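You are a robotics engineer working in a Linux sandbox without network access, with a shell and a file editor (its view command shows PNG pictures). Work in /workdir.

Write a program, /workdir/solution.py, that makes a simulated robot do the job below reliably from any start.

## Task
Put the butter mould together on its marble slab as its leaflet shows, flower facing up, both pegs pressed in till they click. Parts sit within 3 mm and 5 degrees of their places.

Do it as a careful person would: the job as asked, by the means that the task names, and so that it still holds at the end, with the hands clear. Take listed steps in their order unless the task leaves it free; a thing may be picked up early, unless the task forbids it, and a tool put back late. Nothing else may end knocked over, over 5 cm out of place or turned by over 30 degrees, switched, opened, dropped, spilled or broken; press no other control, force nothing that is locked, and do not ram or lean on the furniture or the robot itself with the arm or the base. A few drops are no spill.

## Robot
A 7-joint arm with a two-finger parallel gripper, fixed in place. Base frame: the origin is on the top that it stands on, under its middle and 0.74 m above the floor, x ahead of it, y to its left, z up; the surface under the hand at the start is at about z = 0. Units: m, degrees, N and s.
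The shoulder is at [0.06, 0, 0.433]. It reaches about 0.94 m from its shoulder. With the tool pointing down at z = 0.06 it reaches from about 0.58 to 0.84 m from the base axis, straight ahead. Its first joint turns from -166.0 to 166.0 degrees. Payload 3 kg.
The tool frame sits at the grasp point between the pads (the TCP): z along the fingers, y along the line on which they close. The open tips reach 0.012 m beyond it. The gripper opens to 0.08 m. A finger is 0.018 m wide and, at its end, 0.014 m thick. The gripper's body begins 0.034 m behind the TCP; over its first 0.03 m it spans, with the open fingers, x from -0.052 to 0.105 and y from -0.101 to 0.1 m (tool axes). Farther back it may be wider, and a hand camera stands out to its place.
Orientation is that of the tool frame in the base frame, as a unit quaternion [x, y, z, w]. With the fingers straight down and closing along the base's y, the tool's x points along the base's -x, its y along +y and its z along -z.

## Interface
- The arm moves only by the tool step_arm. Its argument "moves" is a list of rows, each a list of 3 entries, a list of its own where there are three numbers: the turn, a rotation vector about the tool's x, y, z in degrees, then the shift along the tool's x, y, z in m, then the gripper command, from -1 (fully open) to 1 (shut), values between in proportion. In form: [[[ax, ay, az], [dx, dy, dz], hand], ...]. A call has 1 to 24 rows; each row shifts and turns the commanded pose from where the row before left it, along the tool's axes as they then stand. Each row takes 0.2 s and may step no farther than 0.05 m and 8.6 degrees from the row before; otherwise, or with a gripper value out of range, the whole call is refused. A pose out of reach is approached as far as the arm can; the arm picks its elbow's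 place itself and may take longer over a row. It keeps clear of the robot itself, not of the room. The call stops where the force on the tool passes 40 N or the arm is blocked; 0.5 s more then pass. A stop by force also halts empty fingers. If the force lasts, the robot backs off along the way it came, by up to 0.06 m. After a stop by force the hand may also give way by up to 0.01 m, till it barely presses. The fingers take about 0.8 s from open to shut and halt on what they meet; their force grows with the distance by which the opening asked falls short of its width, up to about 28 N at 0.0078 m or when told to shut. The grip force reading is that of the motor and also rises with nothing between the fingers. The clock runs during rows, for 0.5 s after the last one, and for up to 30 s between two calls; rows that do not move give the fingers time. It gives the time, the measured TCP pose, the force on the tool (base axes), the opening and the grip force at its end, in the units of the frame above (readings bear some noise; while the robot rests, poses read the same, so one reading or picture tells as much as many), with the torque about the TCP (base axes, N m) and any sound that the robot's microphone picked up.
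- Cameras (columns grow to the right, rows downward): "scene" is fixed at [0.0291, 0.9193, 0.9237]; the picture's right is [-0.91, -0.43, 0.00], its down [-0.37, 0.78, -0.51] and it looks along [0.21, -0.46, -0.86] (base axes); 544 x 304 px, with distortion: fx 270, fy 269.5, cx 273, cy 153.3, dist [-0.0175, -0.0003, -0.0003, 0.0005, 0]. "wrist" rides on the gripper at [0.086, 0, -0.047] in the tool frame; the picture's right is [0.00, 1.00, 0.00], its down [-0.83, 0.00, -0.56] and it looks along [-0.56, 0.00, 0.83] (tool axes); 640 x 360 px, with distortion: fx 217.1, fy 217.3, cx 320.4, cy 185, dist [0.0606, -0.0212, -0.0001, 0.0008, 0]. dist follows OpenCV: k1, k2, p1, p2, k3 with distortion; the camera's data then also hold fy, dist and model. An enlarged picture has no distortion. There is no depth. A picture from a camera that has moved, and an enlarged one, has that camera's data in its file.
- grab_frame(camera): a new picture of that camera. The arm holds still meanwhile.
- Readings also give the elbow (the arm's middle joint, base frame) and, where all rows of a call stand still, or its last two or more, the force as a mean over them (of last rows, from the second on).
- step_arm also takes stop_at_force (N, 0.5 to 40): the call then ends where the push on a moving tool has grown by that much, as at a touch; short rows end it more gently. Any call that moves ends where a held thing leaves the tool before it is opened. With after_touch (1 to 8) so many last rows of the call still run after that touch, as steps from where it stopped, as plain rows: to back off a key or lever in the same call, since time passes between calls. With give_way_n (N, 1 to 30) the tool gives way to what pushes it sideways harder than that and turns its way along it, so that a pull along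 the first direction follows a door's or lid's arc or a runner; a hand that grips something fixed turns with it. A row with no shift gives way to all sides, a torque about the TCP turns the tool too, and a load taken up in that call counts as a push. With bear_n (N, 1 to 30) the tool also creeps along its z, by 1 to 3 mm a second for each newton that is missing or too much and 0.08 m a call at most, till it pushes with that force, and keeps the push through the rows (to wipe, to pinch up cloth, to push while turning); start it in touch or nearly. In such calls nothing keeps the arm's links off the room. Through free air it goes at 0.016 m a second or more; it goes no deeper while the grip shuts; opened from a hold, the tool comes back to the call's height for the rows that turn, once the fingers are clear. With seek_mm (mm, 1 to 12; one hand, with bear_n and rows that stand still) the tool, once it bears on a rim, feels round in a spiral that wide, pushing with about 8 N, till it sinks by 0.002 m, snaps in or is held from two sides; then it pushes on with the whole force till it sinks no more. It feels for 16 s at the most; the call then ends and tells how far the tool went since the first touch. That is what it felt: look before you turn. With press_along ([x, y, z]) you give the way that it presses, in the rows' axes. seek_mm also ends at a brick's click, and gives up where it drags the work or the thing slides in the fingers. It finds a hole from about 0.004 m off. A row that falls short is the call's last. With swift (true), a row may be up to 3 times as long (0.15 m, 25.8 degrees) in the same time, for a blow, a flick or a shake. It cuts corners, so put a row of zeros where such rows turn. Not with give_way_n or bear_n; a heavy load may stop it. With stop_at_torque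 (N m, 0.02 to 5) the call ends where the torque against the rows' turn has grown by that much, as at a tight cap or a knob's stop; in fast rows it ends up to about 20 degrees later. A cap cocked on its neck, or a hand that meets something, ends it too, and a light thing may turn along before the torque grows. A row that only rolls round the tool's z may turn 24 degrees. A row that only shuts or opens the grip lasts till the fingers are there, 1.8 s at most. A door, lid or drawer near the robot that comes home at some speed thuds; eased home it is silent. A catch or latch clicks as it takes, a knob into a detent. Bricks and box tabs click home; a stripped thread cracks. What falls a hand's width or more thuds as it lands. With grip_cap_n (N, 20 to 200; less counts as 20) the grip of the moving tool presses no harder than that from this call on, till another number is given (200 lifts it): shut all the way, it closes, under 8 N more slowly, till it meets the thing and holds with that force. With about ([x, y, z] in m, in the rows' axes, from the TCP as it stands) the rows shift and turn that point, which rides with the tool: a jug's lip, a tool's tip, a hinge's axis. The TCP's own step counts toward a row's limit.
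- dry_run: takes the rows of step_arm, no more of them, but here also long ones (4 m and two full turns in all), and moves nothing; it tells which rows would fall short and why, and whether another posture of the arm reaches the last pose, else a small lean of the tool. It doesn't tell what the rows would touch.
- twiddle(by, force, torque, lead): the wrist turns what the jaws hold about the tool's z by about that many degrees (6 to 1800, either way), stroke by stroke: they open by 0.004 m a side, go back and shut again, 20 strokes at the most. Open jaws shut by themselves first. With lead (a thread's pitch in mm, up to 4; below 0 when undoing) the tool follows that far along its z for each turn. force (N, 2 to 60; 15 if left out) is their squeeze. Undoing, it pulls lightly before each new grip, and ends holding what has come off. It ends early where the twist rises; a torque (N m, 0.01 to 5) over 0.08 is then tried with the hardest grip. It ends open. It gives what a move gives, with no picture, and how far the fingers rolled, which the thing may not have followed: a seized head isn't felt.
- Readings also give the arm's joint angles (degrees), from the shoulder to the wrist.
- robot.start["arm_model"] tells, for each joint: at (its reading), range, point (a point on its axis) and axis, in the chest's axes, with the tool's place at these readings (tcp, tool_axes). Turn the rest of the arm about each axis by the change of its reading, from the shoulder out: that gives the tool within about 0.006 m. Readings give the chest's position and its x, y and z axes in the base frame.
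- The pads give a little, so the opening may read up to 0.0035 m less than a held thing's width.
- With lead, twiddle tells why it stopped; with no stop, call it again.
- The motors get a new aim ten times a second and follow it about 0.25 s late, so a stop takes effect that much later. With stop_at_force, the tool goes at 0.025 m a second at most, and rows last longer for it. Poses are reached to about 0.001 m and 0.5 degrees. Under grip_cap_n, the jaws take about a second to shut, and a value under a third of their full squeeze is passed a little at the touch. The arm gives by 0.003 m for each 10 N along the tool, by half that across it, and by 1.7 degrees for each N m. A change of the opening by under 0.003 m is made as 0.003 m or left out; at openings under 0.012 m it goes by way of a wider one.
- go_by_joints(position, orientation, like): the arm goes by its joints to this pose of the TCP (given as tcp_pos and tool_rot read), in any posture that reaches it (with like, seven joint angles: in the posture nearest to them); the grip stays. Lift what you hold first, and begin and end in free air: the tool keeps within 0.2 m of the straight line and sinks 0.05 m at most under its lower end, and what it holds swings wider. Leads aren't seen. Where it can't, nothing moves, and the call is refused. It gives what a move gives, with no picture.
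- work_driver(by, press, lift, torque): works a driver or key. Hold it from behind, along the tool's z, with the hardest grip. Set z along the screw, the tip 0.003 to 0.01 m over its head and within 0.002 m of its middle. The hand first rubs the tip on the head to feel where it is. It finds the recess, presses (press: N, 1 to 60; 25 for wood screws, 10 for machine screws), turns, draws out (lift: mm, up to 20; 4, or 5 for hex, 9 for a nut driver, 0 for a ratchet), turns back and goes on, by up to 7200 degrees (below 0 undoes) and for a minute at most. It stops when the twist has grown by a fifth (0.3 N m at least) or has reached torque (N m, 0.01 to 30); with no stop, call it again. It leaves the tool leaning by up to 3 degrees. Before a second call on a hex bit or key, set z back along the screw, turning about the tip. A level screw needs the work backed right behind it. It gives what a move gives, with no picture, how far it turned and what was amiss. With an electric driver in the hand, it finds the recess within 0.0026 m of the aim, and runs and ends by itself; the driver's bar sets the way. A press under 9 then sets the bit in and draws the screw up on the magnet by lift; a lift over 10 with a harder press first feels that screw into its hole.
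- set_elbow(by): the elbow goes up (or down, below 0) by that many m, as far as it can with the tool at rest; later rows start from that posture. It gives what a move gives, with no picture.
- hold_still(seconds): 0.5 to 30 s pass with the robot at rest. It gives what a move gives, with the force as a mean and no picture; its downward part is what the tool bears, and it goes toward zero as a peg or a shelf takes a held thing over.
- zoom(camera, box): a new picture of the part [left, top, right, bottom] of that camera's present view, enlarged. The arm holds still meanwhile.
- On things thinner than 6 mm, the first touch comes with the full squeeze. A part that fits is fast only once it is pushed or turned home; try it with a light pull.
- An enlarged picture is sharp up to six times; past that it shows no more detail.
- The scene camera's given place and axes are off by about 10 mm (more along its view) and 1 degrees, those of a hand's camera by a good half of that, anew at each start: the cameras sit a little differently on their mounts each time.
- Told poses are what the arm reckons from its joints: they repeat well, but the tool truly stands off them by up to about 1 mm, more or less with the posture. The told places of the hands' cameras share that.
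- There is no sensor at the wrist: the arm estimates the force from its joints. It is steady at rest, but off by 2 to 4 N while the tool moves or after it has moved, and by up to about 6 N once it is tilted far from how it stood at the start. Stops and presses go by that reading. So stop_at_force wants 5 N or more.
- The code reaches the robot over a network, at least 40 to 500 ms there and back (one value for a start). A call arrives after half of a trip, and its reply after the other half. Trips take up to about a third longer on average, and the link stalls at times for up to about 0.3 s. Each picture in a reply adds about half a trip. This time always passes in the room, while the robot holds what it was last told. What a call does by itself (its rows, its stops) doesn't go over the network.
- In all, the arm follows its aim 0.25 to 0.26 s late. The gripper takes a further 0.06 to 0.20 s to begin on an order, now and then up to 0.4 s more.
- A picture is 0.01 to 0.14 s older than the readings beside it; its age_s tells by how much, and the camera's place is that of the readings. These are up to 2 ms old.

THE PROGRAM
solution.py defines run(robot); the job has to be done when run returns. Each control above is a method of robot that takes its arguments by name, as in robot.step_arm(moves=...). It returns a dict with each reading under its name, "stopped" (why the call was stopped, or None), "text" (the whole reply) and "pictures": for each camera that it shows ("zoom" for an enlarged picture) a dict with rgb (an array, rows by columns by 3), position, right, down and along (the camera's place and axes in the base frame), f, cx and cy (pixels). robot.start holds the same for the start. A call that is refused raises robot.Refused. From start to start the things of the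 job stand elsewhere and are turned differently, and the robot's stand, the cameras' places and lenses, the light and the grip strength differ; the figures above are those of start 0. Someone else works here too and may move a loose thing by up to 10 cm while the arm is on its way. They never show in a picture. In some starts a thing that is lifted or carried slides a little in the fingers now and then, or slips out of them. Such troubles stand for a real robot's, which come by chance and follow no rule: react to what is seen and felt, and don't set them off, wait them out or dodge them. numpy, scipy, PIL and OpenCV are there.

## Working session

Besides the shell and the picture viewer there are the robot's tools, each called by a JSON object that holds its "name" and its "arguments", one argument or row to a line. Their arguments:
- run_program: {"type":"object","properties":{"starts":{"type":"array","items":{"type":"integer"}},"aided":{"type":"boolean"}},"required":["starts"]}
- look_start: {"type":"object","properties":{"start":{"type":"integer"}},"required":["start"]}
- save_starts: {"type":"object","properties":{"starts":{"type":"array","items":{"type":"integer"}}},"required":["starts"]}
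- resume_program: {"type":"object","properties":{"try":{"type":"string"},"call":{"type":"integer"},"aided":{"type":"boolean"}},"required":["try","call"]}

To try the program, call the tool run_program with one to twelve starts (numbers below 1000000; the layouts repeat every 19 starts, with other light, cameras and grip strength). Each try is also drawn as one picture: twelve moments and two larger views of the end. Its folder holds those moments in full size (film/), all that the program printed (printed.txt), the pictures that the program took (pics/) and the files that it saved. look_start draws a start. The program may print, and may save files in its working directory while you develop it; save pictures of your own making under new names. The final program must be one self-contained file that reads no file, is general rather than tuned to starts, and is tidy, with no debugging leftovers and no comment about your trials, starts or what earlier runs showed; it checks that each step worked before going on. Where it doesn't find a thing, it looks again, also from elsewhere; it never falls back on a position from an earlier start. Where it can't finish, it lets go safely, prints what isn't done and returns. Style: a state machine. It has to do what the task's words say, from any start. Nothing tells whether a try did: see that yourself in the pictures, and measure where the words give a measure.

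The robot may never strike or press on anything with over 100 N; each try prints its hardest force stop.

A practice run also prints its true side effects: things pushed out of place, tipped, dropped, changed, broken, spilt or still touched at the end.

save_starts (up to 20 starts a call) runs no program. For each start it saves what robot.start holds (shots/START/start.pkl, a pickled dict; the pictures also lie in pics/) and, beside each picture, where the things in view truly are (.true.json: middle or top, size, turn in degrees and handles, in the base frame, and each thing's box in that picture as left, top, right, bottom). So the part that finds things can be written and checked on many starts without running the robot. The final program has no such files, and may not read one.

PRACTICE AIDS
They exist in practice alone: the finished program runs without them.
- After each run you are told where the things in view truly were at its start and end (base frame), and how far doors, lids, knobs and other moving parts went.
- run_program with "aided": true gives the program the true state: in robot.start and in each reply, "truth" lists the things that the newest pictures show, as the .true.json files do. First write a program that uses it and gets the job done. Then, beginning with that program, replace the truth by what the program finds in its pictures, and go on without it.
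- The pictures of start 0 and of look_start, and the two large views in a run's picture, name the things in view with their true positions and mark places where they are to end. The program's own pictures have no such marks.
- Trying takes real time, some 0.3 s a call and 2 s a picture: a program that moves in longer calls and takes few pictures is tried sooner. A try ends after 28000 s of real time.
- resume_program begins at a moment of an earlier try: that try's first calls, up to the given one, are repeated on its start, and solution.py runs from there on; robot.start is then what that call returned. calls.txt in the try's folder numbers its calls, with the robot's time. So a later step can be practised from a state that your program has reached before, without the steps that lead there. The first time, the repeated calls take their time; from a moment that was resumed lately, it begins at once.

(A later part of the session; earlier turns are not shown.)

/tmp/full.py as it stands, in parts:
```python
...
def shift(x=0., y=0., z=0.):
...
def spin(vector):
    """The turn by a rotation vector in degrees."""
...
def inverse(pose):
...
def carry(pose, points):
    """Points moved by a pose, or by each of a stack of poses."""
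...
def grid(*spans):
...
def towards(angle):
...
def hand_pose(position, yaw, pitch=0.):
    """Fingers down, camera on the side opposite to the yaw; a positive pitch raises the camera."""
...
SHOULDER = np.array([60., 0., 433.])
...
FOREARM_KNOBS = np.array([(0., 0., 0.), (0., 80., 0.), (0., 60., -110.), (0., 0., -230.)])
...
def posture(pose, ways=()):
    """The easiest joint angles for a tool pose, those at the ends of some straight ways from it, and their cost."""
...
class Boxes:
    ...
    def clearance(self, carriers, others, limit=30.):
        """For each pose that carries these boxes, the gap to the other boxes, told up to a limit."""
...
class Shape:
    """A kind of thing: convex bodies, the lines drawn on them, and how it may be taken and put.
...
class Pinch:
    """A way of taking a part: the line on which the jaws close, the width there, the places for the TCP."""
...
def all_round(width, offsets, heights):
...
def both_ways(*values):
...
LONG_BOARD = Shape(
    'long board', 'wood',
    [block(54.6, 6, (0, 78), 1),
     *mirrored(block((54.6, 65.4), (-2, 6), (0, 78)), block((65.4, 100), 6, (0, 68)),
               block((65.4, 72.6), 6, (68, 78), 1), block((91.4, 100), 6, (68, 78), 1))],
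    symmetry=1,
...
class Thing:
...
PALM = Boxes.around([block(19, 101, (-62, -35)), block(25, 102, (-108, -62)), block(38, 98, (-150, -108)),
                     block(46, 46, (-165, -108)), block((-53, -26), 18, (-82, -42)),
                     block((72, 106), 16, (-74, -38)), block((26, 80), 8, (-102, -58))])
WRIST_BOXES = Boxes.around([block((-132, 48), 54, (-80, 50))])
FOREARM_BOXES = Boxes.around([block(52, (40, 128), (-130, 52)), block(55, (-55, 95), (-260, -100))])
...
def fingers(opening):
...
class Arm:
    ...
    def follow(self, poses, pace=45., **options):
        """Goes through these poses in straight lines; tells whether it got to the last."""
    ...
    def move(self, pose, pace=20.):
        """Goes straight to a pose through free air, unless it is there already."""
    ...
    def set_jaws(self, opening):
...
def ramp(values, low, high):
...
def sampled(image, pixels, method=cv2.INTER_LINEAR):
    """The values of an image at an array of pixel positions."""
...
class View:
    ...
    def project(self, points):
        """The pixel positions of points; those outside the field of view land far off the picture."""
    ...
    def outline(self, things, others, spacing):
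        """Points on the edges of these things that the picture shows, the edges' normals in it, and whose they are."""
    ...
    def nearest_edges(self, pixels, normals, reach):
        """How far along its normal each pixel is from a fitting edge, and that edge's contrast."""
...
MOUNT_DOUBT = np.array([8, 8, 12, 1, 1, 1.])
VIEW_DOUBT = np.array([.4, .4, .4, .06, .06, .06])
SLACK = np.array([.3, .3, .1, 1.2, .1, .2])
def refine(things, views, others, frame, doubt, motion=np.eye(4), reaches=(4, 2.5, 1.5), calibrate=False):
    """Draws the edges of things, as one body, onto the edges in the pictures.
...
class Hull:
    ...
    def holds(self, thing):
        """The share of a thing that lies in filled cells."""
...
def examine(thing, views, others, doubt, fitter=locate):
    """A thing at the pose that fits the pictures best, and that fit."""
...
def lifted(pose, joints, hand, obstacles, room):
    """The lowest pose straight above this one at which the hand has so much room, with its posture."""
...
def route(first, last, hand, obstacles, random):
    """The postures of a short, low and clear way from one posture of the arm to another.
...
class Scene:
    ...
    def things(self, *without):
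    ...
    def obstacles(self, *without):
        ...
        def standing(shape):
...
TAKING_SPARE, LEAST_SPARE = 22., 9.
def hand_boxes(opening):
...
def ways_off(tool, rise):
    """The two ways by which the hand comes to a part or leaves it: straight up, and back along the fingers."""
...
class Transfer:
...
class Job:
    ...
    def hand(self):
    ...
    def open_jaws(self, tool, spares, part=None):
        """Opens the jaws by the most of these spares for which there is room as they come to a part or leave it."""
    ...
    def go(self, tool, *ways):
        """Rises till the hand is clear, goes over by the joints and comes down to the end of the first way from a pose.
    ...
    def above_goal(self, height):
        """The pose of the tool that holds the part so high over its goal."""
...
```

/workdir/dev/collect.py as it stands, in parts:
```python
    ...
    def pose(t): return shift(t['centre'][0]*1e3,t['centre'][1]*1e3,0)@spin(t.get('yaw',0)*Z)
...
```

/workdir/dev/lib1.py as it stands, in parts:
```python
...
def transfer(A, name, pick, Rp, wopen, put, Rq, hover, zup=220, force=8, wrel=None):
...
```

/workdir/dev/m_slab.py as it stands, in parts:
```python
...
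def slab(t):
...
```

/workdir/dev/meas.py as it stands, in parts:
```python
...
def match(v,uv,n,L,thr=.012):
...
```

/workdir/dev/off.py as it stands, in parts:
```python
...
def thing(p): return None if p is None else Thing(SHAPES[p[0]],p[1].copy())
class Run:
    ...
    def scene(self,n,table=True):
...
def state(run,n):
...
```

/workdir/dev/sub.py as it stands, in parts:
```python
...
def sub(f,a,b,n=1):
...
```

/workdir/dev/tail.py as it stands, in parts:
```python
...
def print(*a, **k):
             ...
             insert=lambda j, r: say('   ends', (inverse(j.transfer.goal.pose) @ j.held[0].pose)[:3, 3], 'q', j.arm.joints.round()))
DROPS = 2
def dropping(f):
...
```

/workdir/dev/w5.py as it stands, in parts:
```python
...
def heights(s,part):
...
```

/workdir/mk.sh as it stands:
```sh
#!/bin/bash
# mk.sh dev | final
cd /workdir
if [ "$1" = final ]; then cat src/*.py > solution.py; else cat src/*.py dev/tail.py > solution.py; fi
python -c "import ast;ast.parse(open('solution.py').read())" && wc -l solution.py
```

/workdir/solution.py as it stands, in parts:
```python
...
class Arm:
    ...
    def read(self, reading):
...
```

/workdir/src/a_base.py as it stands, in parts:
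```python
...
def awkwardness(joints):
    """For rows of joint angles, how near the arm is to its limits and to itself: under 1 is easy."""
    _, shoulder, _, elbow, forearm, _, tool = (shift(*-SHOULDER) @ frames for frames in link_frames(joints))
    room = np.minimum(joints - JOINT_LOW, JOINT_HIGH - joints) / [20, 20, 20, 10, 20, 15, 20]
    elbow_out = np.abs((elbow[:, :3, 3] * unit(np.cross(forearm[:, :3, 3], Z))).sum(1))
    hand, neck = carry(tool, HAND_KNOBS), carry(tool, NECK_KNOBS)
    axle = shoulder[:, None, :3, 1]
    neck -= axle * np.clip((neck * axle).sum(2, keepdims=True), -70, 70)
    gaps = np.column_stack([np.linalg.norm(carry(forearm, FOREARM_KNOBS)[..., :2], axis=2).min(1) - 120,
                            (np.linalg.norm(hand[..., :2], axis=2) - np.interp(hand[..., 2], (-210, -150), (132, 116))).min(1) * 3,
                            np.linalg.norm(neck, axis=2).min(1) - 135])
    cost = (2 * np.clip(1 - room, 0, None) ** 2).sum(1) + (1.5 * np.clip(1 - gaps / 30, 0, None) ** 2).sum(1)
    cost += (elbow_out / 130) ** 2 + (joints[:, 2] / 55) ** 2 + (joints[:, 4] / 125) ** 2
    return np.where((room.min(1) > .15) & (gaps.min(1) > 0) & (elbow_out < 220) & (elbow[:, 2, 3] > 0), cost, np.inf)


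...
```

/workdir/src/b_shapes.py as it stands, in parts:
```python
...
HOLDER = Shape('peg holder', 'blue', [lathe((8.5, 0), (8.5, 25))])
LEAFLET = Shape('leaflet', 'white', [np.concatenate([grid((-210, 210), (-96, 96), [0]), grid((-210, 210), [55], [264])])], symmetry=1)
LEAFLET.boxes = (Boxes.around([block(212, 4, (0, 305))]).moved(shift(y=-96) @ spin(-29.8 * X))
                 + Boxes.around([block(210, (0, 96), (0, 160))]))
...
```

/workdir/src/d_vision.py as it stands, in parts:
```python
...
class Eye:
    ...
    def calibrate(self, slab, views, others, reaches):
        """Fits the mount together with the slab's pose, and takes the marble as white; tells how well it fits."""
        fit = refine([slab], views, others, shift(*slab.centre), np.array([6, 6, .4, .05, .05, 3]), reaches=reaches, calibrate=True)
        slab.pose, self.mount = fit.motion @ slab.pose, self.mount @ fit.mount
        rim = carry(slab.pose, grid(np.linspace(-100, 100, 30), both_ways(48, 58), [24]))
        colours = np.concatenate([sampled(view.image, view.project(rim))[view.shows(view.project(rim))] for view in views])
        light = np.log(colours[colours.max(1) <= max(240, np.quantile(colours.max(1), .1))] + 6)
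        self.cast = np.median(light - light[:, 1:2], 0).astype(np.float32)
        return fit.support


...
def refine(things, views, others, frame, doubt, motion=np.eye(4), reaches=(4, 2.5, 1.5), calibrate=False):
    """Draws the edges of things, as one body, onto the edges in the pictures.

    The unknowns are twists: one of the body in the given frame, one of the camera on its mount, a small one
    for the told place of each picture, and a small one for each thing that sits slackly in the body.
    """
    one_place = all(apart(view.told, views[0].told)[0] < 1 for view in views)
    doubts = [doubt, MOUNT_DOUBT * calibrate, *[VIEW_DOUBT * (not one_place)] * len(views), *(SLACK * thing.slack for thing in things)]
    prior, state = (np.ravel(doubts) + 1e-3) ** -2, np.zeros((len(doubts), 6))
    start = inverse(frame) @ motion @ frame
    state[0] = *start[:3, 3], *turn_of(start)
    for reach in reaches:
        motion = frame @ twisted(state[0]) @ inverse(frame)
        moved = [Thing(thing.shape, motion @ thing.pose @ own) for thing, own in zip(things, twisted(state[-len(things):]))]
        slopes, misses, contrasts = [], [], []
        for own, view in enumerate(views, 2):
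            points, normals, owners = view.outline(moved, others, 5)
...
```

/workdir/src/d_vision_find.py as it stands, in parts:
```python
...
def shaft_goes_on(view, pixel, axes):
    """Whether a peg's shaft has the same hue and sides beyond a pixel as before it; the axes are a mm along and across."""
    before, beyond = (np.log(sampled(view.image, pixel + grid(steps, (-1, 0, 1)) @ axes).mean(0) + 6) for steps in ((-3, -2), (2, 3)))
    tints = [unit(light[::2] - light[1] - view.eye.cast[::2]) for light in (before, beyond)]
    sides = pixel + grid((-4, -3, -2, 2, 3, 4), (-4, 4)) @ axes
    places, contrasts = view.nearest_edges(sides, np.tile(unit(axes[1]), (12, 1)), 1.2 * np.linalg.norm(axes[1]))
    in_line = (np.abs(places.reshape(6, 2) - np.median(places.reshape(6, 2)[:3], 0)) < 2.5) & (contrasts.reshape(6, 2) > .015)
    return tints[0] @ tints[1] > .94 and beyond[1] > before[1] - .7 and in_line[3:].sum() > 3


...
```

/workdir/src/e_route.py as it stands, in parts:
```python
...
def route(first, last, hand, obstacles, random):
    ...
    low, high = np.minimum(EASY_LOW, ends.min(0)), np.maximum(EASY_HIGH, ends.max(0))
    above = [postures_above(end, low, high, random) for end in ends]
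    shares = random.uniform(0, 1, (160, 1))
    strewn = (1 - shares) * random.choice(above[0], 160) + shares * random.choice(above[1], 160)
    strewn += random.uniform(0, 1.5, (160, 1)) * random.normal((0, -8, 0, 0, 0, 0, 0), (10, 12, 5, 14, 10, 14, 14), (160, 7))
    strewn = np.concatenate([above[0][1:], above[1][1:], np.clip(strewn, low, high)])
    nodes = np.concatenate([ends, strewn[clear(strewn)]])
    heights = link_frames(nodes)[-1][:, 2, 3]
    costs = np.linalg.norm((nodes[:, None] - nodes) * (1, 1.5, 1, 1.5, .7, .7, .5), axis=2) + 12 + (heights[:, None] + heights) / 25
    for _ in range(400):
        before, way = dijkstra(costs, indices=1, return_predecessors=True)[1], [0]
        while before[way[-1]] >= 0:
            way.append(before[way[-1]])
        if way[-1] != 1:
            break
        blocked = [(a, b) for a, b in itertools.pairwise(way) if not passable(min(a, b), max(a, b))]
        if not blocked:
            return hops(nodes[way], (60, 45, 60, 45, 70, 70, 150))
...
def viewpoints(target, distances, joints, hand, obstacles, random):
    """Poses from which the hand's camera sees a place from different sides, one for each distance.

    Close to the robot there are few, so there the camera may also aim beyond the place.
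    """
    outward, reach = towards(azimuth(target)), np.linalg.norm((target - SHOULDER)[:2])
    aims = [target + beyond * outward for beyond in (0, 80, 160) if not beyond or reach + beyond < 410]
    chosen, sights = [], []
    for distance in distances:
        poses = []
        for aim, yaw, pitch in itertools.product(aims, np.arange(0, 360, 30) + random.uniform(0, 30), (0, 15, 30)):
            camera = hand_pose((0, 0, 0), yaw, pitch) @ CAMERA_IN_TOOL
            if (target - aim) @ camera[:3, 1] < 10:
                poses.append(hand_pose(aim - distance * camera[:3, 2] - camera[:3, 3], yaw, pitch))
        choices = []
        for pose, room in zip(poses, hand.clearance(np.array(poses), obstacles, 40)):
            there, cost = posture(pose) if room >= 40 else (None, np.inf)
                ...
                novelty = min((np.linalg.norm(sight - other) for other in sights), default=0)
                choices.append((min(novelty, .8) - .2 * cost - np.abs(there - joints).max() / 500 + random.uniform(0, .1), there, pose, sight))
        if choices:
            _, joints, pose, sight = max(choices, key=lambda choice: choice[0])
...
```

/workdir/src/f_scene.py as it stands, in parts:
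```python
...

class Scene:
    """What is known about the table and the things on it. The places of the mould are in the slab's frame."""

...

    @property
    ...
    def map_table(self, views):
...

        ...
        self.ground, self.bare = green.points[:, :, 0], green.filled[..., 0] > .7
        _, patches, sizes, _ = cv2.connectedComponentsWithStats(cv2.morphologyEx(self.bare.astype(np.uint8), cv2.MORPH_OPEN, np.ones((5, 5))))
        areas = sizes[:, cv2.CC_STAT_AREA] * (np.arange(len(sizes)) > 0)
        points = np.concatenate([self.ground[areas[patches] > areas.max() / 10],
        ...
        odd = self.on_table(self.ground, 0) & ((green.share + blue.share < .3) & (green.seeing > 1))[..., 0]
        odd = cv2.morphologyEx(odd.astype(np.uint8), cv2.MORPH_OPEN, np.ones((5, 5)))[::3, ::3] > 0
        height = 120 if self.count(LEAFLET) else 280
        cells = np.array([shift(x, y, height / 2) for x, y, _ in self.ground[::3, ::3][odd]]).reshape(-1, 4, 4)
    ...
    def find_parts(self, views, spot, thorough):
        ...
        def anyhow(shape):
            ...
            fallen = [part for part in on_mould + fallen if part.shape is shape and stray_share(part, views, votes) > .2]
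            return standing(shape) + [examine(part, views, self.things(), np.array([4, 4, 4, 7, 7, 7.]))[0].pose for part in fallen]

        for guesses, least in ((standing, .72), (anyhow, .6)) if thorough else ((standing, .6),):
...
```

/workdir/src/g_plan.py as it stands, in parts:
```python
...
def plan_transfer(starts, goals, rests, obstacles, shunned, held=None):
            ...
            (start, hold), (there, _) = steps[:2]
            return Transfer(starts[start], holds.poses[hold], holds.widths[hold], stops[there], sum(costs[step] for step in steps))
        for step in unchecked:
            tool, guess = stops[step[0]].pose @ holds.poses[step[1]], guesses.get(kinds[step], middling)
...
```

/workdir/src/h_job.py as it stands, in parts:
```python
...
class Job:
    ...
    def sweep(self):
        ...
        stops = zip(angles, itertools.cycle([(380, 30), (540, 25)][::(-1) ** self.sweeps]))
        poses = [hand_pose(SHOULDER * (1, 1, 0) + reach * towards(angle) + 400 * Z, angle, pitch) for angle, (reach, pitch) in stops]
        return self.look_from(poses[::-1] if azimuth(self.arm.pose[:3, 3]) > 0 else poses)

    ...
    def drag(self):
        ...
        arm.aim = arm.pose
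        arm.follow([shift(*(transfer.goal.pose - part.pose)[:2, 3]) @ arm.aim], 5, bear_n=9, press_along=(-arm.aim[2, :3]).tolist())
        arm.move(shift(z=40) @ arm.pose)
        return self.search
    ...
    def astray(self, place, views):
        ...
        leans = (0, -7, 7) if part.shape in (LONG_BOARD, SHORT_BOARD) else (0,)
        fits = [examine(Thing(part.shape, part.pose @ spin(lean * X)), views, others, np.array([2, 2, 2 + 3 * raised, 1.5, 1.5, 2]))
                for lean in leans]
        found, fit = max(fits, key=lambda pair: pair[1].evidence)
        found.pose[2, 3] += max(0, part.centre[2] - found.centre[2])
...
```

```bash
cd /workdir/dev; export OMP_NUM_THREADS=1; cat sub.py; cp -r ../src ../bak/src_035b; python - <<'E'
from sub import sub
sub('d_vision_find','''    best, fit = max(fits, key=lambda found: found[1].evidence + 6 * found[0].pose[2, 2])
    if len(views) > 1:
        askew, other = examine(best, views, others, np.array([3, 3, 4, 12, 12, 3.]))
        if other.evidence > max(fit.evidence + 12, fit.evidence * 1.1):
            return askew
    return best
''','''    expected_up = 6 * Z if len(views) > 1 else 14 * thing.pose[:3, 2]
    best, fit = max(fits, key=lambda found: found[1].evidence + expected_up @ found[0].pose[:3, 2])
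    if len(views) > 1:
        askew, other = examine(best, views, others, np.array([3, 3, 4, 12, 12, 3.]))
        if other.evidence > max(fit.evidence + 12, fit.evidence * 1.1):
            best = askew
    if shape is LONG_BOARD:
        best.pose = max(best.pose, best.pose @ spin(180 * Z), key=partial(groove_evidence, views, others))
    return best
''')
sub('d_vision_find','''def settled(thing''','''def groove_evidence(views, others, pose):
    """How well strong edges bear out the grooves of a long board in this pose."""
    evidence = 0
    for view in views:
        points, normals, _ = view.outline([Thing(LONG_BOARD, pose)], others, 2)
        at_groove = np.abs(np.abs(carry(inverse(pose), points)[:, 0]) - 60) < 6.6
        misses, contrasts = view.nearest_edges(view.project(points[at_groove]), normals[at_groove], 2)
        evidence += (ramp(contrasts, .03, .15) * ramp(np.abs(misses), 1.4, .7) - .45).sum()
    return evidence


def settled(thing''')
sub('b_shapes','''    pinches=[Pinch(Y, 18, grid(both_ways(0, 15, 30, 44), [0], (-3, 7, 14, 22, 28, 31, 33))),
''','''    pinches=[Pinch(Y, 18, np.concatenate([grid(both_ways(0, 15, 30, 44), [0], (-3, 7, 14, 22, 28, 31)),
                                          grid(both_ways(0, 15, 30), [0], [33])])),
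''')
sub('b_shapes','''    pinches=all_round(18, (0, 4.5, 8), [87]) + all_round(20.5, (0, 6, 10), [97]) + all_round(8, [6], [55]),
''','''    pinches=[*all_round(18, (0, 4.5, 8), [87]), *all_round(20.5, (0, 6, 10), [97]),
             Pinch(Y, 8, grid(both_ways(6, 8, 10), [0], (25, 45, 68)))],
''')
sub('g_plan','''        for start in (shift(z=30), np.eye(4), shift(*way)):
            tools = tools[(PALM.clearance(start @ tools, obstacles) > 6) & (fingers(0).clearance(start @ tools, obstacles) > -5)]
''','''        for place in (0 * Z, way / 2, way, 20 * Z, 40 * Z, 70 * Z, 110 * Z):
            there = shift(*place) @ tools
            tools = tools[(PALM.clearance(there, obstacles) > 6) & (fingers(0).clearance(there, obstacles) > -2)]
''')
sub('h_job','''            with suppress(NoWay):
                for joints in route(arm.joints, lifted(goal, last, hand, obstacles, room)[1], hand, obstacles, self.random):
''','''            above, high = lifted(goal, last, hand, obstacles, room)
            if hand.clearance(np.linspace(goal, above, 12), obstacles).min() < 0:
                break
            with suppress(NoWay):
                for joints in route(arm.joints, high, hand, obstacles, self.random):
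''')
sub('h_job','''        self.open_jaws(tool, (TAKING_SPARE, 15), part)
        if transfer.width:
            self.go(tool, *ways_off(tool, 50)[::-1])
        else:
''','''        if transfer.width:
            self.open_jaws(tool, (TAKING_SPARE, 15), part)
            self.go(tool, *ways_off(tool, 50)[::-1])
        else:
            self.arm.set_jaws(0)
''')
sub('h_job','''        arm.set_jaws(0)
        arm.move(shift(z=15) @ tool)
''','''        arm.move(shift(z=15) @ tool)
''')
E
python w3.py 035_100:402 035_100:367 2>&1 | tail -12; cat mock.py
```

```text
import os; os.chdir('/workdir')
def sub(f,a,b,n=1):
    if not os.path.exists(f): f='src/%s.py'%f
    s=open(f).read(); assert s.count(a)>=1,(f,a); open(f,'w').write(s.replace(a,b) if n==0 else s.replace(a,b,n))
short board 2378 [[0.0, 0.0, 1.0], [1.0, 0.0, 0.0], [0.0, -1.0, 0.0]]
yoke 2514 [[0.0, 0.0, 1.0], [1.0, 0.0, 0.0], [0.0, 1.0, 0.0], [0.0, 0.0, -1.0]]
peg 3404 [[1.0, -0.0, 0.07], [0.0, 0.0, -1.0]]
plunger 2354 [[0.0, 0.0, 1.0], [0.0, 0.98, -0.19], [0.88, 0.0, -0.48], [0.0, 0.0, -1.0]]
035_100:402 peg 357.6 -113.8 15.3 yaw 27.4 tilt 92.6 spots [array([ 340, -330,    0]), array([ 200, -310,    0]), array([  60, -310,    0])] unknown 66
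 hand ok 14 tilts (array([ 0., 10., 20., 30., 40.]), array([4, 4, 4, 1, 1]))
 arm ok 14 (array([ 0., 10., 20., 30., 40.]), array([4, 4, 4, 1, 1]))
 plan 6.681251647602792 8.99263072013855
035_100:367 peg 360.2 -108.4 15.4 yaw 3.3 tilt 92.7 spots [array([ 40, 470,   0]), array([ 340, -330,    0]), array([ 200, -310,    0])] unknown 66
 hand ok 12 tilts (array([ 0., 10., 20.]), array([4, 6, 2]))
 arm ok 12 (array([ 0., 10., 20.]), array([4, 6, 2]))
 plan 6.8690901604699075 8.371651649475098
"""Runs dev solution.py from a saved state against a kinematic mock (no pictures)."""
import os,sys,pickle,numpy as np
os.chdir('/tmp/mock');sys.path.insert(0,'/workdir');sys.dont_write_bytecode=True
import solution as S
from scipy.spatial.transform import Rotation
name,n=sys.argv[1],int(sys.argv[2])
st,data=pickle.load(open(f'/workdir/runs/{name}/states.pkl','rb'))[n];a,b=S.thaw(data)
class R:
    class Refused(Exception): pass
    start={'pictures':{'wrist':{'rgb':np.zeros((2,2,3),'u1')}}}
    pose=b['pose'].copy();w=b['opening'];q=b['joints']
    def reply(s): return dict(t=0,tcp_pos=((s.pose[:3,3]-b['offset'])/1e3).tolist(),tool_rot=Rotation.from_matrix(s.pose[:3,:3]).as_quat().tolist(),gripper_width=s.w/1e3,stopped=None,text='',**{'joint angles':s.q})
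    def step_arm(s,moves,**k):
        for t,d,g in moves: s.pose=s.pose@S.shift(*np.multiply(d,1e3))@S.spin(t)
        s.w=max((1-g)*40,j.transfer.width-.6 if S.SPY.state in ('grip','bring') else 0)
        s.q=S.postures(s.pose)[0][0];return s.reply()
    def dry_run(s,moves): return {'text':'fine'}
    def go_by_joints(s,position,orientation,like): s.q=np.array(like);s.pose=S.link_frames(s.q[None])[-1][0];return s.reply()
    def zoom(s,**k): raise SystemError('picture wanted')
    grab_frame=zoom
S.SPY=S.Spy(R());j=S.Job.__new__(S.Job);vars(j).update(a);j.robot=S.SPY;j.arm=S.Arm.__new__(S.Arm);vars(j.arm).update(b);j.arm.robot=S.SPY;S.SPY.job=j
class W:
    def box_round(s,*a): return [0,0,1,1]
j.wide=W();S.DROPS=10;j.survey=getattr(j,sys.argv[3] if len(sys.argv)>3 else st)
if len(sys.argv)>3: j.leads=[];j.setbacks=0
try: j.run()
except SystemError as e: print(e)
print(open('log.txt').read())
```

```bash
cd /workdir/dev; export OMP_NUM_THREADS=1; python - <<'E'
from sub import sub
sub('g_plan','''    """How awkward it is for the arm to take a pose of the tool and to follow some straight ways from it."""
''','''    """How awkward it is for the arm to take a pose of the tool, to follow some straight ways from it and to rise from their ends."""
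''')
sub('g_plan','''    gap = min(FOREARM_BOXES.clearance(forearm, obstacles).min(), WRIST_BOXES.clearance(wrist, obstacles).min())
    return np.inf if gap < 5 else cost + ramp(gap, 25, 5)
''','''    gap = min(FOREARM_BOXES.clearance(forearm, obstacles).min(), WRIST_BOXES.clearance(wrist, obstacles).min())
    above = np.array([shift(*way + rise * Z) @ tool for way in ways for rise in (0, 40, 80)])
    return np.inf if gap < 5 or PALM.clearance(above, obstacles).min() < 2 else cost + ramp(gap, 25, 5)
''')
E
cat > w22.py <<'E'
from cases import *
out=[]
for d in sorted(sum((glob.glob('/workdir/runs/%s_*'%b) for b in sys.argv[1:]),[])):
    name=d.split('/')[-1]
    if not os.path.exists(d+'/states.pkl'): continue
    L=[(m.group(1),int(m.group(2))) for l in open(d+'/log.txt') if (m:=re.match(r'([A-Z_]+) #(\d+)',l))]
    for (a,lo),(b,hi) in zip(L,L[1:]):
        if a not in('BRING','APPROACH') or hi==lo: continue
        try: j=state(name,lo)
        except Exception as e: continue
        t=j.transfer;ob=j.scene.obstacles()
        if a=='APPROACH':
            tool=t.part.pose@t.hold;ways=ways_off(tool,50)[::-1] if t.width else [40*Z];hand=hand_boxes(t.width+9*bool(t.width))
        else:
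            if not j.arm.loaded: continue
            tool=j.above_goal(0);ways=ways_off(tool,t.goal.hover+15);hand=j.hand
        st,c=posture(tool,ways)
        if np.isinf(c): continue
        goal=shift(*ways[0])@tool;above,_=lifted(goal,st[1],hand,ob,20)
        g=hand.clearance(np.linspace(goal,above,12),ob).min()
        out.append(g)
        if g<3: print(name,a,lo,t.part.shape.name,t.width,'%.1f'%g)
print(len(out))
E
python w22.py 033 034 035
```

```text
035_start89 APPROACH 385 peg 0 -4.1
035_start89 APPROACH 401 peg 0 -5.2
035_start89 APPROACH 420 peg 0 -6.1
035_start89 APPROACH 438 peg 0 -5.6
035_start89 APPROACH 457 peg 0 -5.8
035_start89 APPROACH 474 peg 0 -5.9
035_start89 APPROACH 491 peg 0 -5.4
035_start89 APPROACH 508 peg 0 -5.2
604
```

```bash
cd /workdir; export OMP_NUM_THREADS=1; sed -i 's/j.arm.robot=S.SPY;/j.arm.robot=S.SPY;j.arm.clicked=False;/' dev/mock.py; ./mk.sh dev; python dev/lint.py; grep -n "APPROACH #385" -B12 runs/035_start89/log.txt | cut -c1-200; timeout 400 python dev/mock.py 035_start89 385 choose | cut -c1-220 | tail -20
```

```text
2407 solution.py
undefined []
unused ['RESUME', 'base64', 'persistent_id', 'persistent_load', 'thaw']
odd attrs ['equations', 'neighbors', 'simplices']
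long lines [1296, 1434, 2273, 2275, 2300, 2301, 2302, 2303, 2308, 2322, 2343, 2356, 2361, 2362, 2364, 2383, 2407]
294-   !! bring: the part slipped out of the fingers
295-CHOOSE #378 t=865 real=3361
296-SEARCH #378 t=865 real=3361
297-      peg 141.0 -380.9 7.6 yaw 53.0 tilt 0.3 [err [-0.2  0.9  0.1] 0 truetilt 0]
298-      peg 400.1 32.2 14.1 yaw 73.2 tilt 76.9 [err [ 3.3 11.2 -1. ] 0 truetilt 79]
299-      plunger 198.8 -302.0 7.9 yaw 45.0 tilt 0.1 [err [-0.3  1.  -0.1] -0 truetilt 0]
300-   (search took 9 s cpu)
301-CHOOSE #385 t=877 real=3406
302-   (choose took 20 s cpu)
303-MAKE_ROOM #385 t=877 real=3427
304-   plan peg cost 7.3 hold [18.5  0.8 78.2] tilt 30 w 0 drop 0.0 rest 442.4 47.6 14.1 yaw 73.2 tilt 76.9 q [  4.  33.  -5. 146. -40.  29.  -6.] [  5.  35.  -3. 139. -34.  34. -10.]
305-   (make_room took 10 s cpu)
306:APPROACH #385 t=877 real=3437
picture wanted
CHOOSE #0 t=0 real=0
   plan peg cost 10.4 hold [10.  0. 45.] tilt 43 w 8.0 drop 0.0 rest 328.9 342.3 3.8 yaw 170.1 tilt 86.2 q [ 12.  39.  -1. 140. -61.  43.  -2.] [  53.   44.   -2.  128. -107.   29.  -14.]
   (choose took 26 s cpu)
APPROACH #0 t=0 real=26
```

```bash
cd /workdir/runs; for d in 028_* 034_* 035_*; do echo -n "$d:$(grep -c snap $d/log.txt) "; done; echo; grep -h -o "heard=[^ ].* f=" 03[45]_*/log.txt | sort | uniq -c | sort -rn | cut -c1-200 | head; cd ..; python - <<'E'
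import re
for i,l in enumerate(open('solution.py').read().split('\n')[:2260]):
    if len(l)>130: print(i+1,len(l),l.strip()[:90])
E
cat dev/lint.py | tail -5
```

```text
028_start39:0 028_start41:2 028_start57:1 028_start59:2 028_start61:0 028_start63:2 028_start65:2 028_start67:2 028_start68:2 028_start71:2 028_start73:2 028_start74:2 034_start76:2 034_start77:2 034_start78:0 034_start79:2 034_start80:2 034_start81:0 034_start83:1 034_start85:2 034_start86:0 034_start89:0 034_start91:0 035_start100:1 035_start102:2 035_start107:2 035_start110:2 035_start78:2 035_start81:2 035_start83:2 035_start86:2 035_start89:0 035_start91:1 035_start96:2 
    173 heard=None f=
     29 heard=snap f=
      3 heard=thud f=
189 131 (np.linalg.norm(hand[..., :2], axis=2) - np.interp(hand[..., 2], (-210, -150), (132, 116))
499 134 LEAFLET = Shape('leaflet', 'white', [np.concatenate([grid((-210, 210), (-96, 96), [0]), gr
691 132 fit = refine([slab], views, others, shift(*slab.centre), np.array([6, 6, .4, .05, .05, 3])
876 135 doubts = [doubt, MOUNT_DOUBT * calibrate, *[VIEW_DOUBT * (not one_place)] * len(views), *(
1119 134 before, beyond = (np.log(sampled(view.image, pixel + grid(steps, (-1, 0, 1)) @ axes).mean(
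1260 132 costs = np.linalg.norm((nodes[:, None] - nodes) * (1, 1.5, 1, 1.5, .7, .7, .5), axis=2) + 
1296 143 choices.append((min(novelty, .8) - .2 * cost - np.abs(there - joints).max() / 500 + random
1434 142 _, patches, sizes, _ = cv2.connectedComponentsWithStats(cv2.morphologyEx(self.bare.astype(
1515 132 return standing(shape) + [examine(part, views, self.things(), np.array([4, 4, 4, 7, 7, 7.]
1613 133 """How awkward it is for the arm to take a pose of the tool, to follow some straight ways 
1692 131 return Transfer(starts[start], holds.poses[hold], holds.widths[hold], stops[there], sum(co
1897 133 poses = [hand_pose(SHOULDER * (1, 1, 0) + reach * towards(angle) + 400 * Z, angle, pitch) 
2029 132 arm.follow([shift(*(transfer.goal.pose - part.pose)[:2, 3]) @ arm.aim], 5, bear_n=9, press
2205 132 fits = [examine(Thing(part.shape, part.pose @ spin(lean * X)), views, others, np.array([2,
print('undefined',[u for u in used if u not in defined])
print('unused',sorted({t for t in tops if not used[t] and not uattr[t] and not t.startswith('_')}))
own={n.attr for n in ast.walk(tree) if isinstance(n,ast.Attribute) and re.search(r'(self|scene|arm|transfer|goal|view|eye|fit|hull|shape|part|place)$',ast.unparse(n.value))}
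print('odd attrs',sorted(own-attrs))
print('long lines',[i+1 for i,l in enumerate(src.split('\n')) if len(l)>135][:30])
```

```bash
cd /workdir/dev; export OMP_NUM_THREADS=1; python - <<'E'
from sub import sub
sub('a_base','''    gaps = np.column_stack([np.linalg.norm(carry(forearm, FOREARM_KNOBS)[..., :2], axis=2).min(1) - 120,
                            (np.linalg.norm(hand[..., :2], axis=2) - np.interp(hand[..., 2], (-210, -150), (132, 116))).min(1) * 3,
''','''    column = np.interp(hand[..., 2], (-210, -150), (132, 116))
    gaps = np.column_stack([np.linalg.norm(carry(forearm, FOREARM_KNOBS)[..., :2], axis=2).min(1) - 120,
                            (np.linalg.norm(hand[..., :2], axis=2) - column).min(1) * 3,
''')
sub('b_shapes','''LEAFLET = Shape('leaflet', 'white', [np.concatenate([grid((-210, 210), (-96, 96), [0]), grid((-210, 210), [55], [264])])], symmetry=1)
''','''LEAFLET = Shape(
    'leaflet', 'white', [np.concatenate([grid((-210, 210), (-96, 96), [0]), grid((-210, 210), [55], [264])])], symmetry=1)
''')
sub('d_vision','''        fit = refine([slab], views, others, shift(*slab.centre), np.array([6, 6, .4, .05, .05, 3]), reaches=reaches, calibrate=True)
''','''        doubt = np.array([6, 6, .4, .05, .05, 3])
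        fit = refine([slab], views, others, shift(*slab.centre), doubt, reaches=reaches, calibrate=True)
''')
sub('d_vision','''    doubts = [doubt, MOUNT_DOUBT * calibrate, *[VIEW_DOUBT * (not one_place)] * len(views), *(SLACK * thing.slack for thing in things)]
''','''    doubts = [doubt, MOUNT_DOUBT * calibrate, *[VIEW_DOUBT * (not one_place)] * len(views),
              *(SLACK * thing.slack for thing in things)]
''')
sub('d_vision_find','''    before, beyond = (np.log(sampled(view.image, pixel + grid(steps, (-1, 0, 1)) @ axes).mean(0) + 6) for steps in ((-3, -2), (2, 3)))
''','''    before, beyond = (np.log(sampled(view.image, pixel + grid(steps, (-1, 0, 1)) @ axes).mean(0) + 6)
                      for steps in ((-3, -2), (2, 3)))
''')
sub('e_route','''    costs = np.linalg.norm((nodes[:, None] - nodes) * (1, 1.5, 1, 1.5, .7, .7, .5), axis=2) + 12 + (heights[:, None] + heights) / 25
''','''    costs = np.linalg.norm((nodes[:, None] - nodes) * (1, 1.5, 1, 1.5, .7, .7, .5), axis=2)
    costs += 12 + (heights[:, None] + heights) / 25
''')
sub('e_route','''                choices.append((min(novelty, .8) - .2 * cost - np.abs(there - joints).max() / 500 + random.uniform(0, .1), there, pose, sight))
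''','''                merit = min(novelty, .8) - .2 * cost - np.abs(there - joints).max() / 500 + random.uniform(0, .1)
                choices.append((merit, there, pose, sight))
''')
sub('f_scene','''        _, patches, sizes, _ = cv2.connectedComponentsWithStats(cv2.morphologyEx(self.bare.astype(np.uint8), cv2.MORPH_OPEN, np.ones((5, 5))))
''','''        _, patches, sizes, _ = cv2.connectedComponentsWithStats(without_specks(self.bare))
''')
sub('f_scene','''        odd = cv2.morphologyEx(odd.astype(np.uint8), cv2.MORPH_OPEN, np.ones((5, 5)))[::3, ::3] > 0
''','''        odd = without_specks(odd)[::3, ::3] > 0
''')
sub('f_scene','''class Scene:
''','''def without_specks(mask):
    return cv2.morphologyEx(mask.astype(np.uint8), cv2.MORPH_OPEN, np.ones((5, 5)))


class Scene:
''')
sub('f_scene','''            return standing(shape) + [examine(part, views, self.things(), np.array([4, 4, 4, 7, 7, 7.]))[0].pose for part in fallen]
''','''            doubt = np.array([4, 4, 4, 7, 7, 7.])
            return standing(shape) + [examine(part, views, self.things(), doubt)[0].pose for part in fallen]
''')
sub('g_plan','''    """How awkward it is for the arm to take a pose of the tool, to follow some straight ways from it and to rise from their ends."""
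''','''    """How awkward it is for the arm to take a pose of the tool, follow some straight ways from it and rise from there."""
''')
sub('g_plan','''            return Transfer(starts[start], holds.poses[hold], holds.widths[hold], stops[there], sum(costs[step] for step in steps))
''','''            total = sum(costs[step] for step in steps)
            return Transfer(starts[start], holds.poses[hold], holds.widths[hold], stops[there], total)
''')
sub('h_job','''        poses = [hand_pose(SHOULDER * (1, 1, 0) + reach * towards(angle) + 400 * Z, angle, pitch) for angle, (reach, pitch) in stops]
''','''        poses = [hand_pose(SHOULDER * (1, 1, 0) + reach * towards(angle) + 400 * Z, angle, pitch)
                 for angle, (reach, pitch) in stops]
''')
sub('h_job','''        arm.follow([shift(*(transfer.goal.pose - part.pose)[:2, 3]) @ arm.aim], 5, bear_n=9, press_along=(-arm.aim[2, :3]).tolist())
''','''        end = shift(*(transfer.goal.pose - part.pose)[:2, 3]) @ arm.aim
        arm.follow([end], 5, bear_n=9, press_along=(-arm.aim[2, :3]).tolist())
''')
sub('h_job','''        fits = [examine(Thing(part.shape, part.pose @ spin(lean * X)), views, others, np.array([2, 2, 2 + 3 * raised, 1.5, 1.5, 2]))
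                for lean in leans]
''','''        doubt = np.array([2, 2, 2 + 3 * raised, 1.5, 1.5, 2])
        fits = [examine(Thing(part.shape, part.pose @ spin(lean * X)), views, others, doubt) for lean in leans]
''')
E
cd ..; ./mk.sh final; python dev/lint.py; cd dev; python w9.py 035; sed -i 's/^DROPS = 2/DROPS = 1/' tail.py; cd ..; ./mk.sh dev; python dev/mock.py 035_start91 42 | cut -c1-200 | tail
```

```text
2258 solution.py
undefined []
unused []
odd attrs ['equations', 'neighbors', 'simplices']
long lines []
035_start100 98 long board was 1/0 [-0.  0.  1.] | ex 1/0 0.63 54 mis 0/0 | set 1/0 0.63 mis 0/0
035_start100 108 long board was 1/1 [-0.  0.  1.] | ex 1/1 0.56 32 mis 1/1 | set 2/179 0.94 mis 0/180
035_start100 118 long board was 1/0 [-0. -0.  1.] | ex 1/0 0.64 57 mis 1/0 | set 1/0 0.63 mis 2/0
035_start78 94 long board was 1/0 [-0.  0.  1.] | ex 1/0 0.70 73 mis 0/0 | set 1/0 0.75 mis 1/180
035_start86 129 long board was 0/0 [ 1. -0.  0.] | ex 1/0 0.73 99 mis 1/0 | set 1/0 0.78 mis 1/180
035_start96 291 short board was 41/90 [-0.  0.  1.] | ex 35/90 0.40 -9 mis 7/0 | set 36/90 0.40 mis 7/0
035_start96 300 short board was 4/87 [-0.  0. -1.] | ex 3/87 0.48 6 mis 1/1 | set 5/87 0.82 mis 7/0
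035_start96 384 long board was 1/0 [-0.  0.  1.] | ex 1/0 0.75 100 mis 0/0 | set 1/0 0.75 mis 0/0
2422 solution.py
picture wanted
APPROACH #0 t=0 real=0
```

```bash
cd /workdir/dev; python - <<'E'
from sub import sub
sub('d_vision_find','else 14 * thing','else 20 * thing')
E
cd ..; ./mk.sh dev; rm -rf bak/src_036; cp -r src bak/src_036; df -h /workdir | tail -1; cat dev/keep.sh
```

```text
2422 solution.py
/dev/vda        252G   11G   71G  14% /
#!/bin/bash
# keep.sh 024 : copy pictures of a batch out of runs/
cd /workdir; mkdir -p data
for d in runs/$1_*; do n=$(basename $d); mkdir -p data/$n; [ -d $d/pics ] && cp $d/pics/*.png data/$n/; done; du -sh data
```

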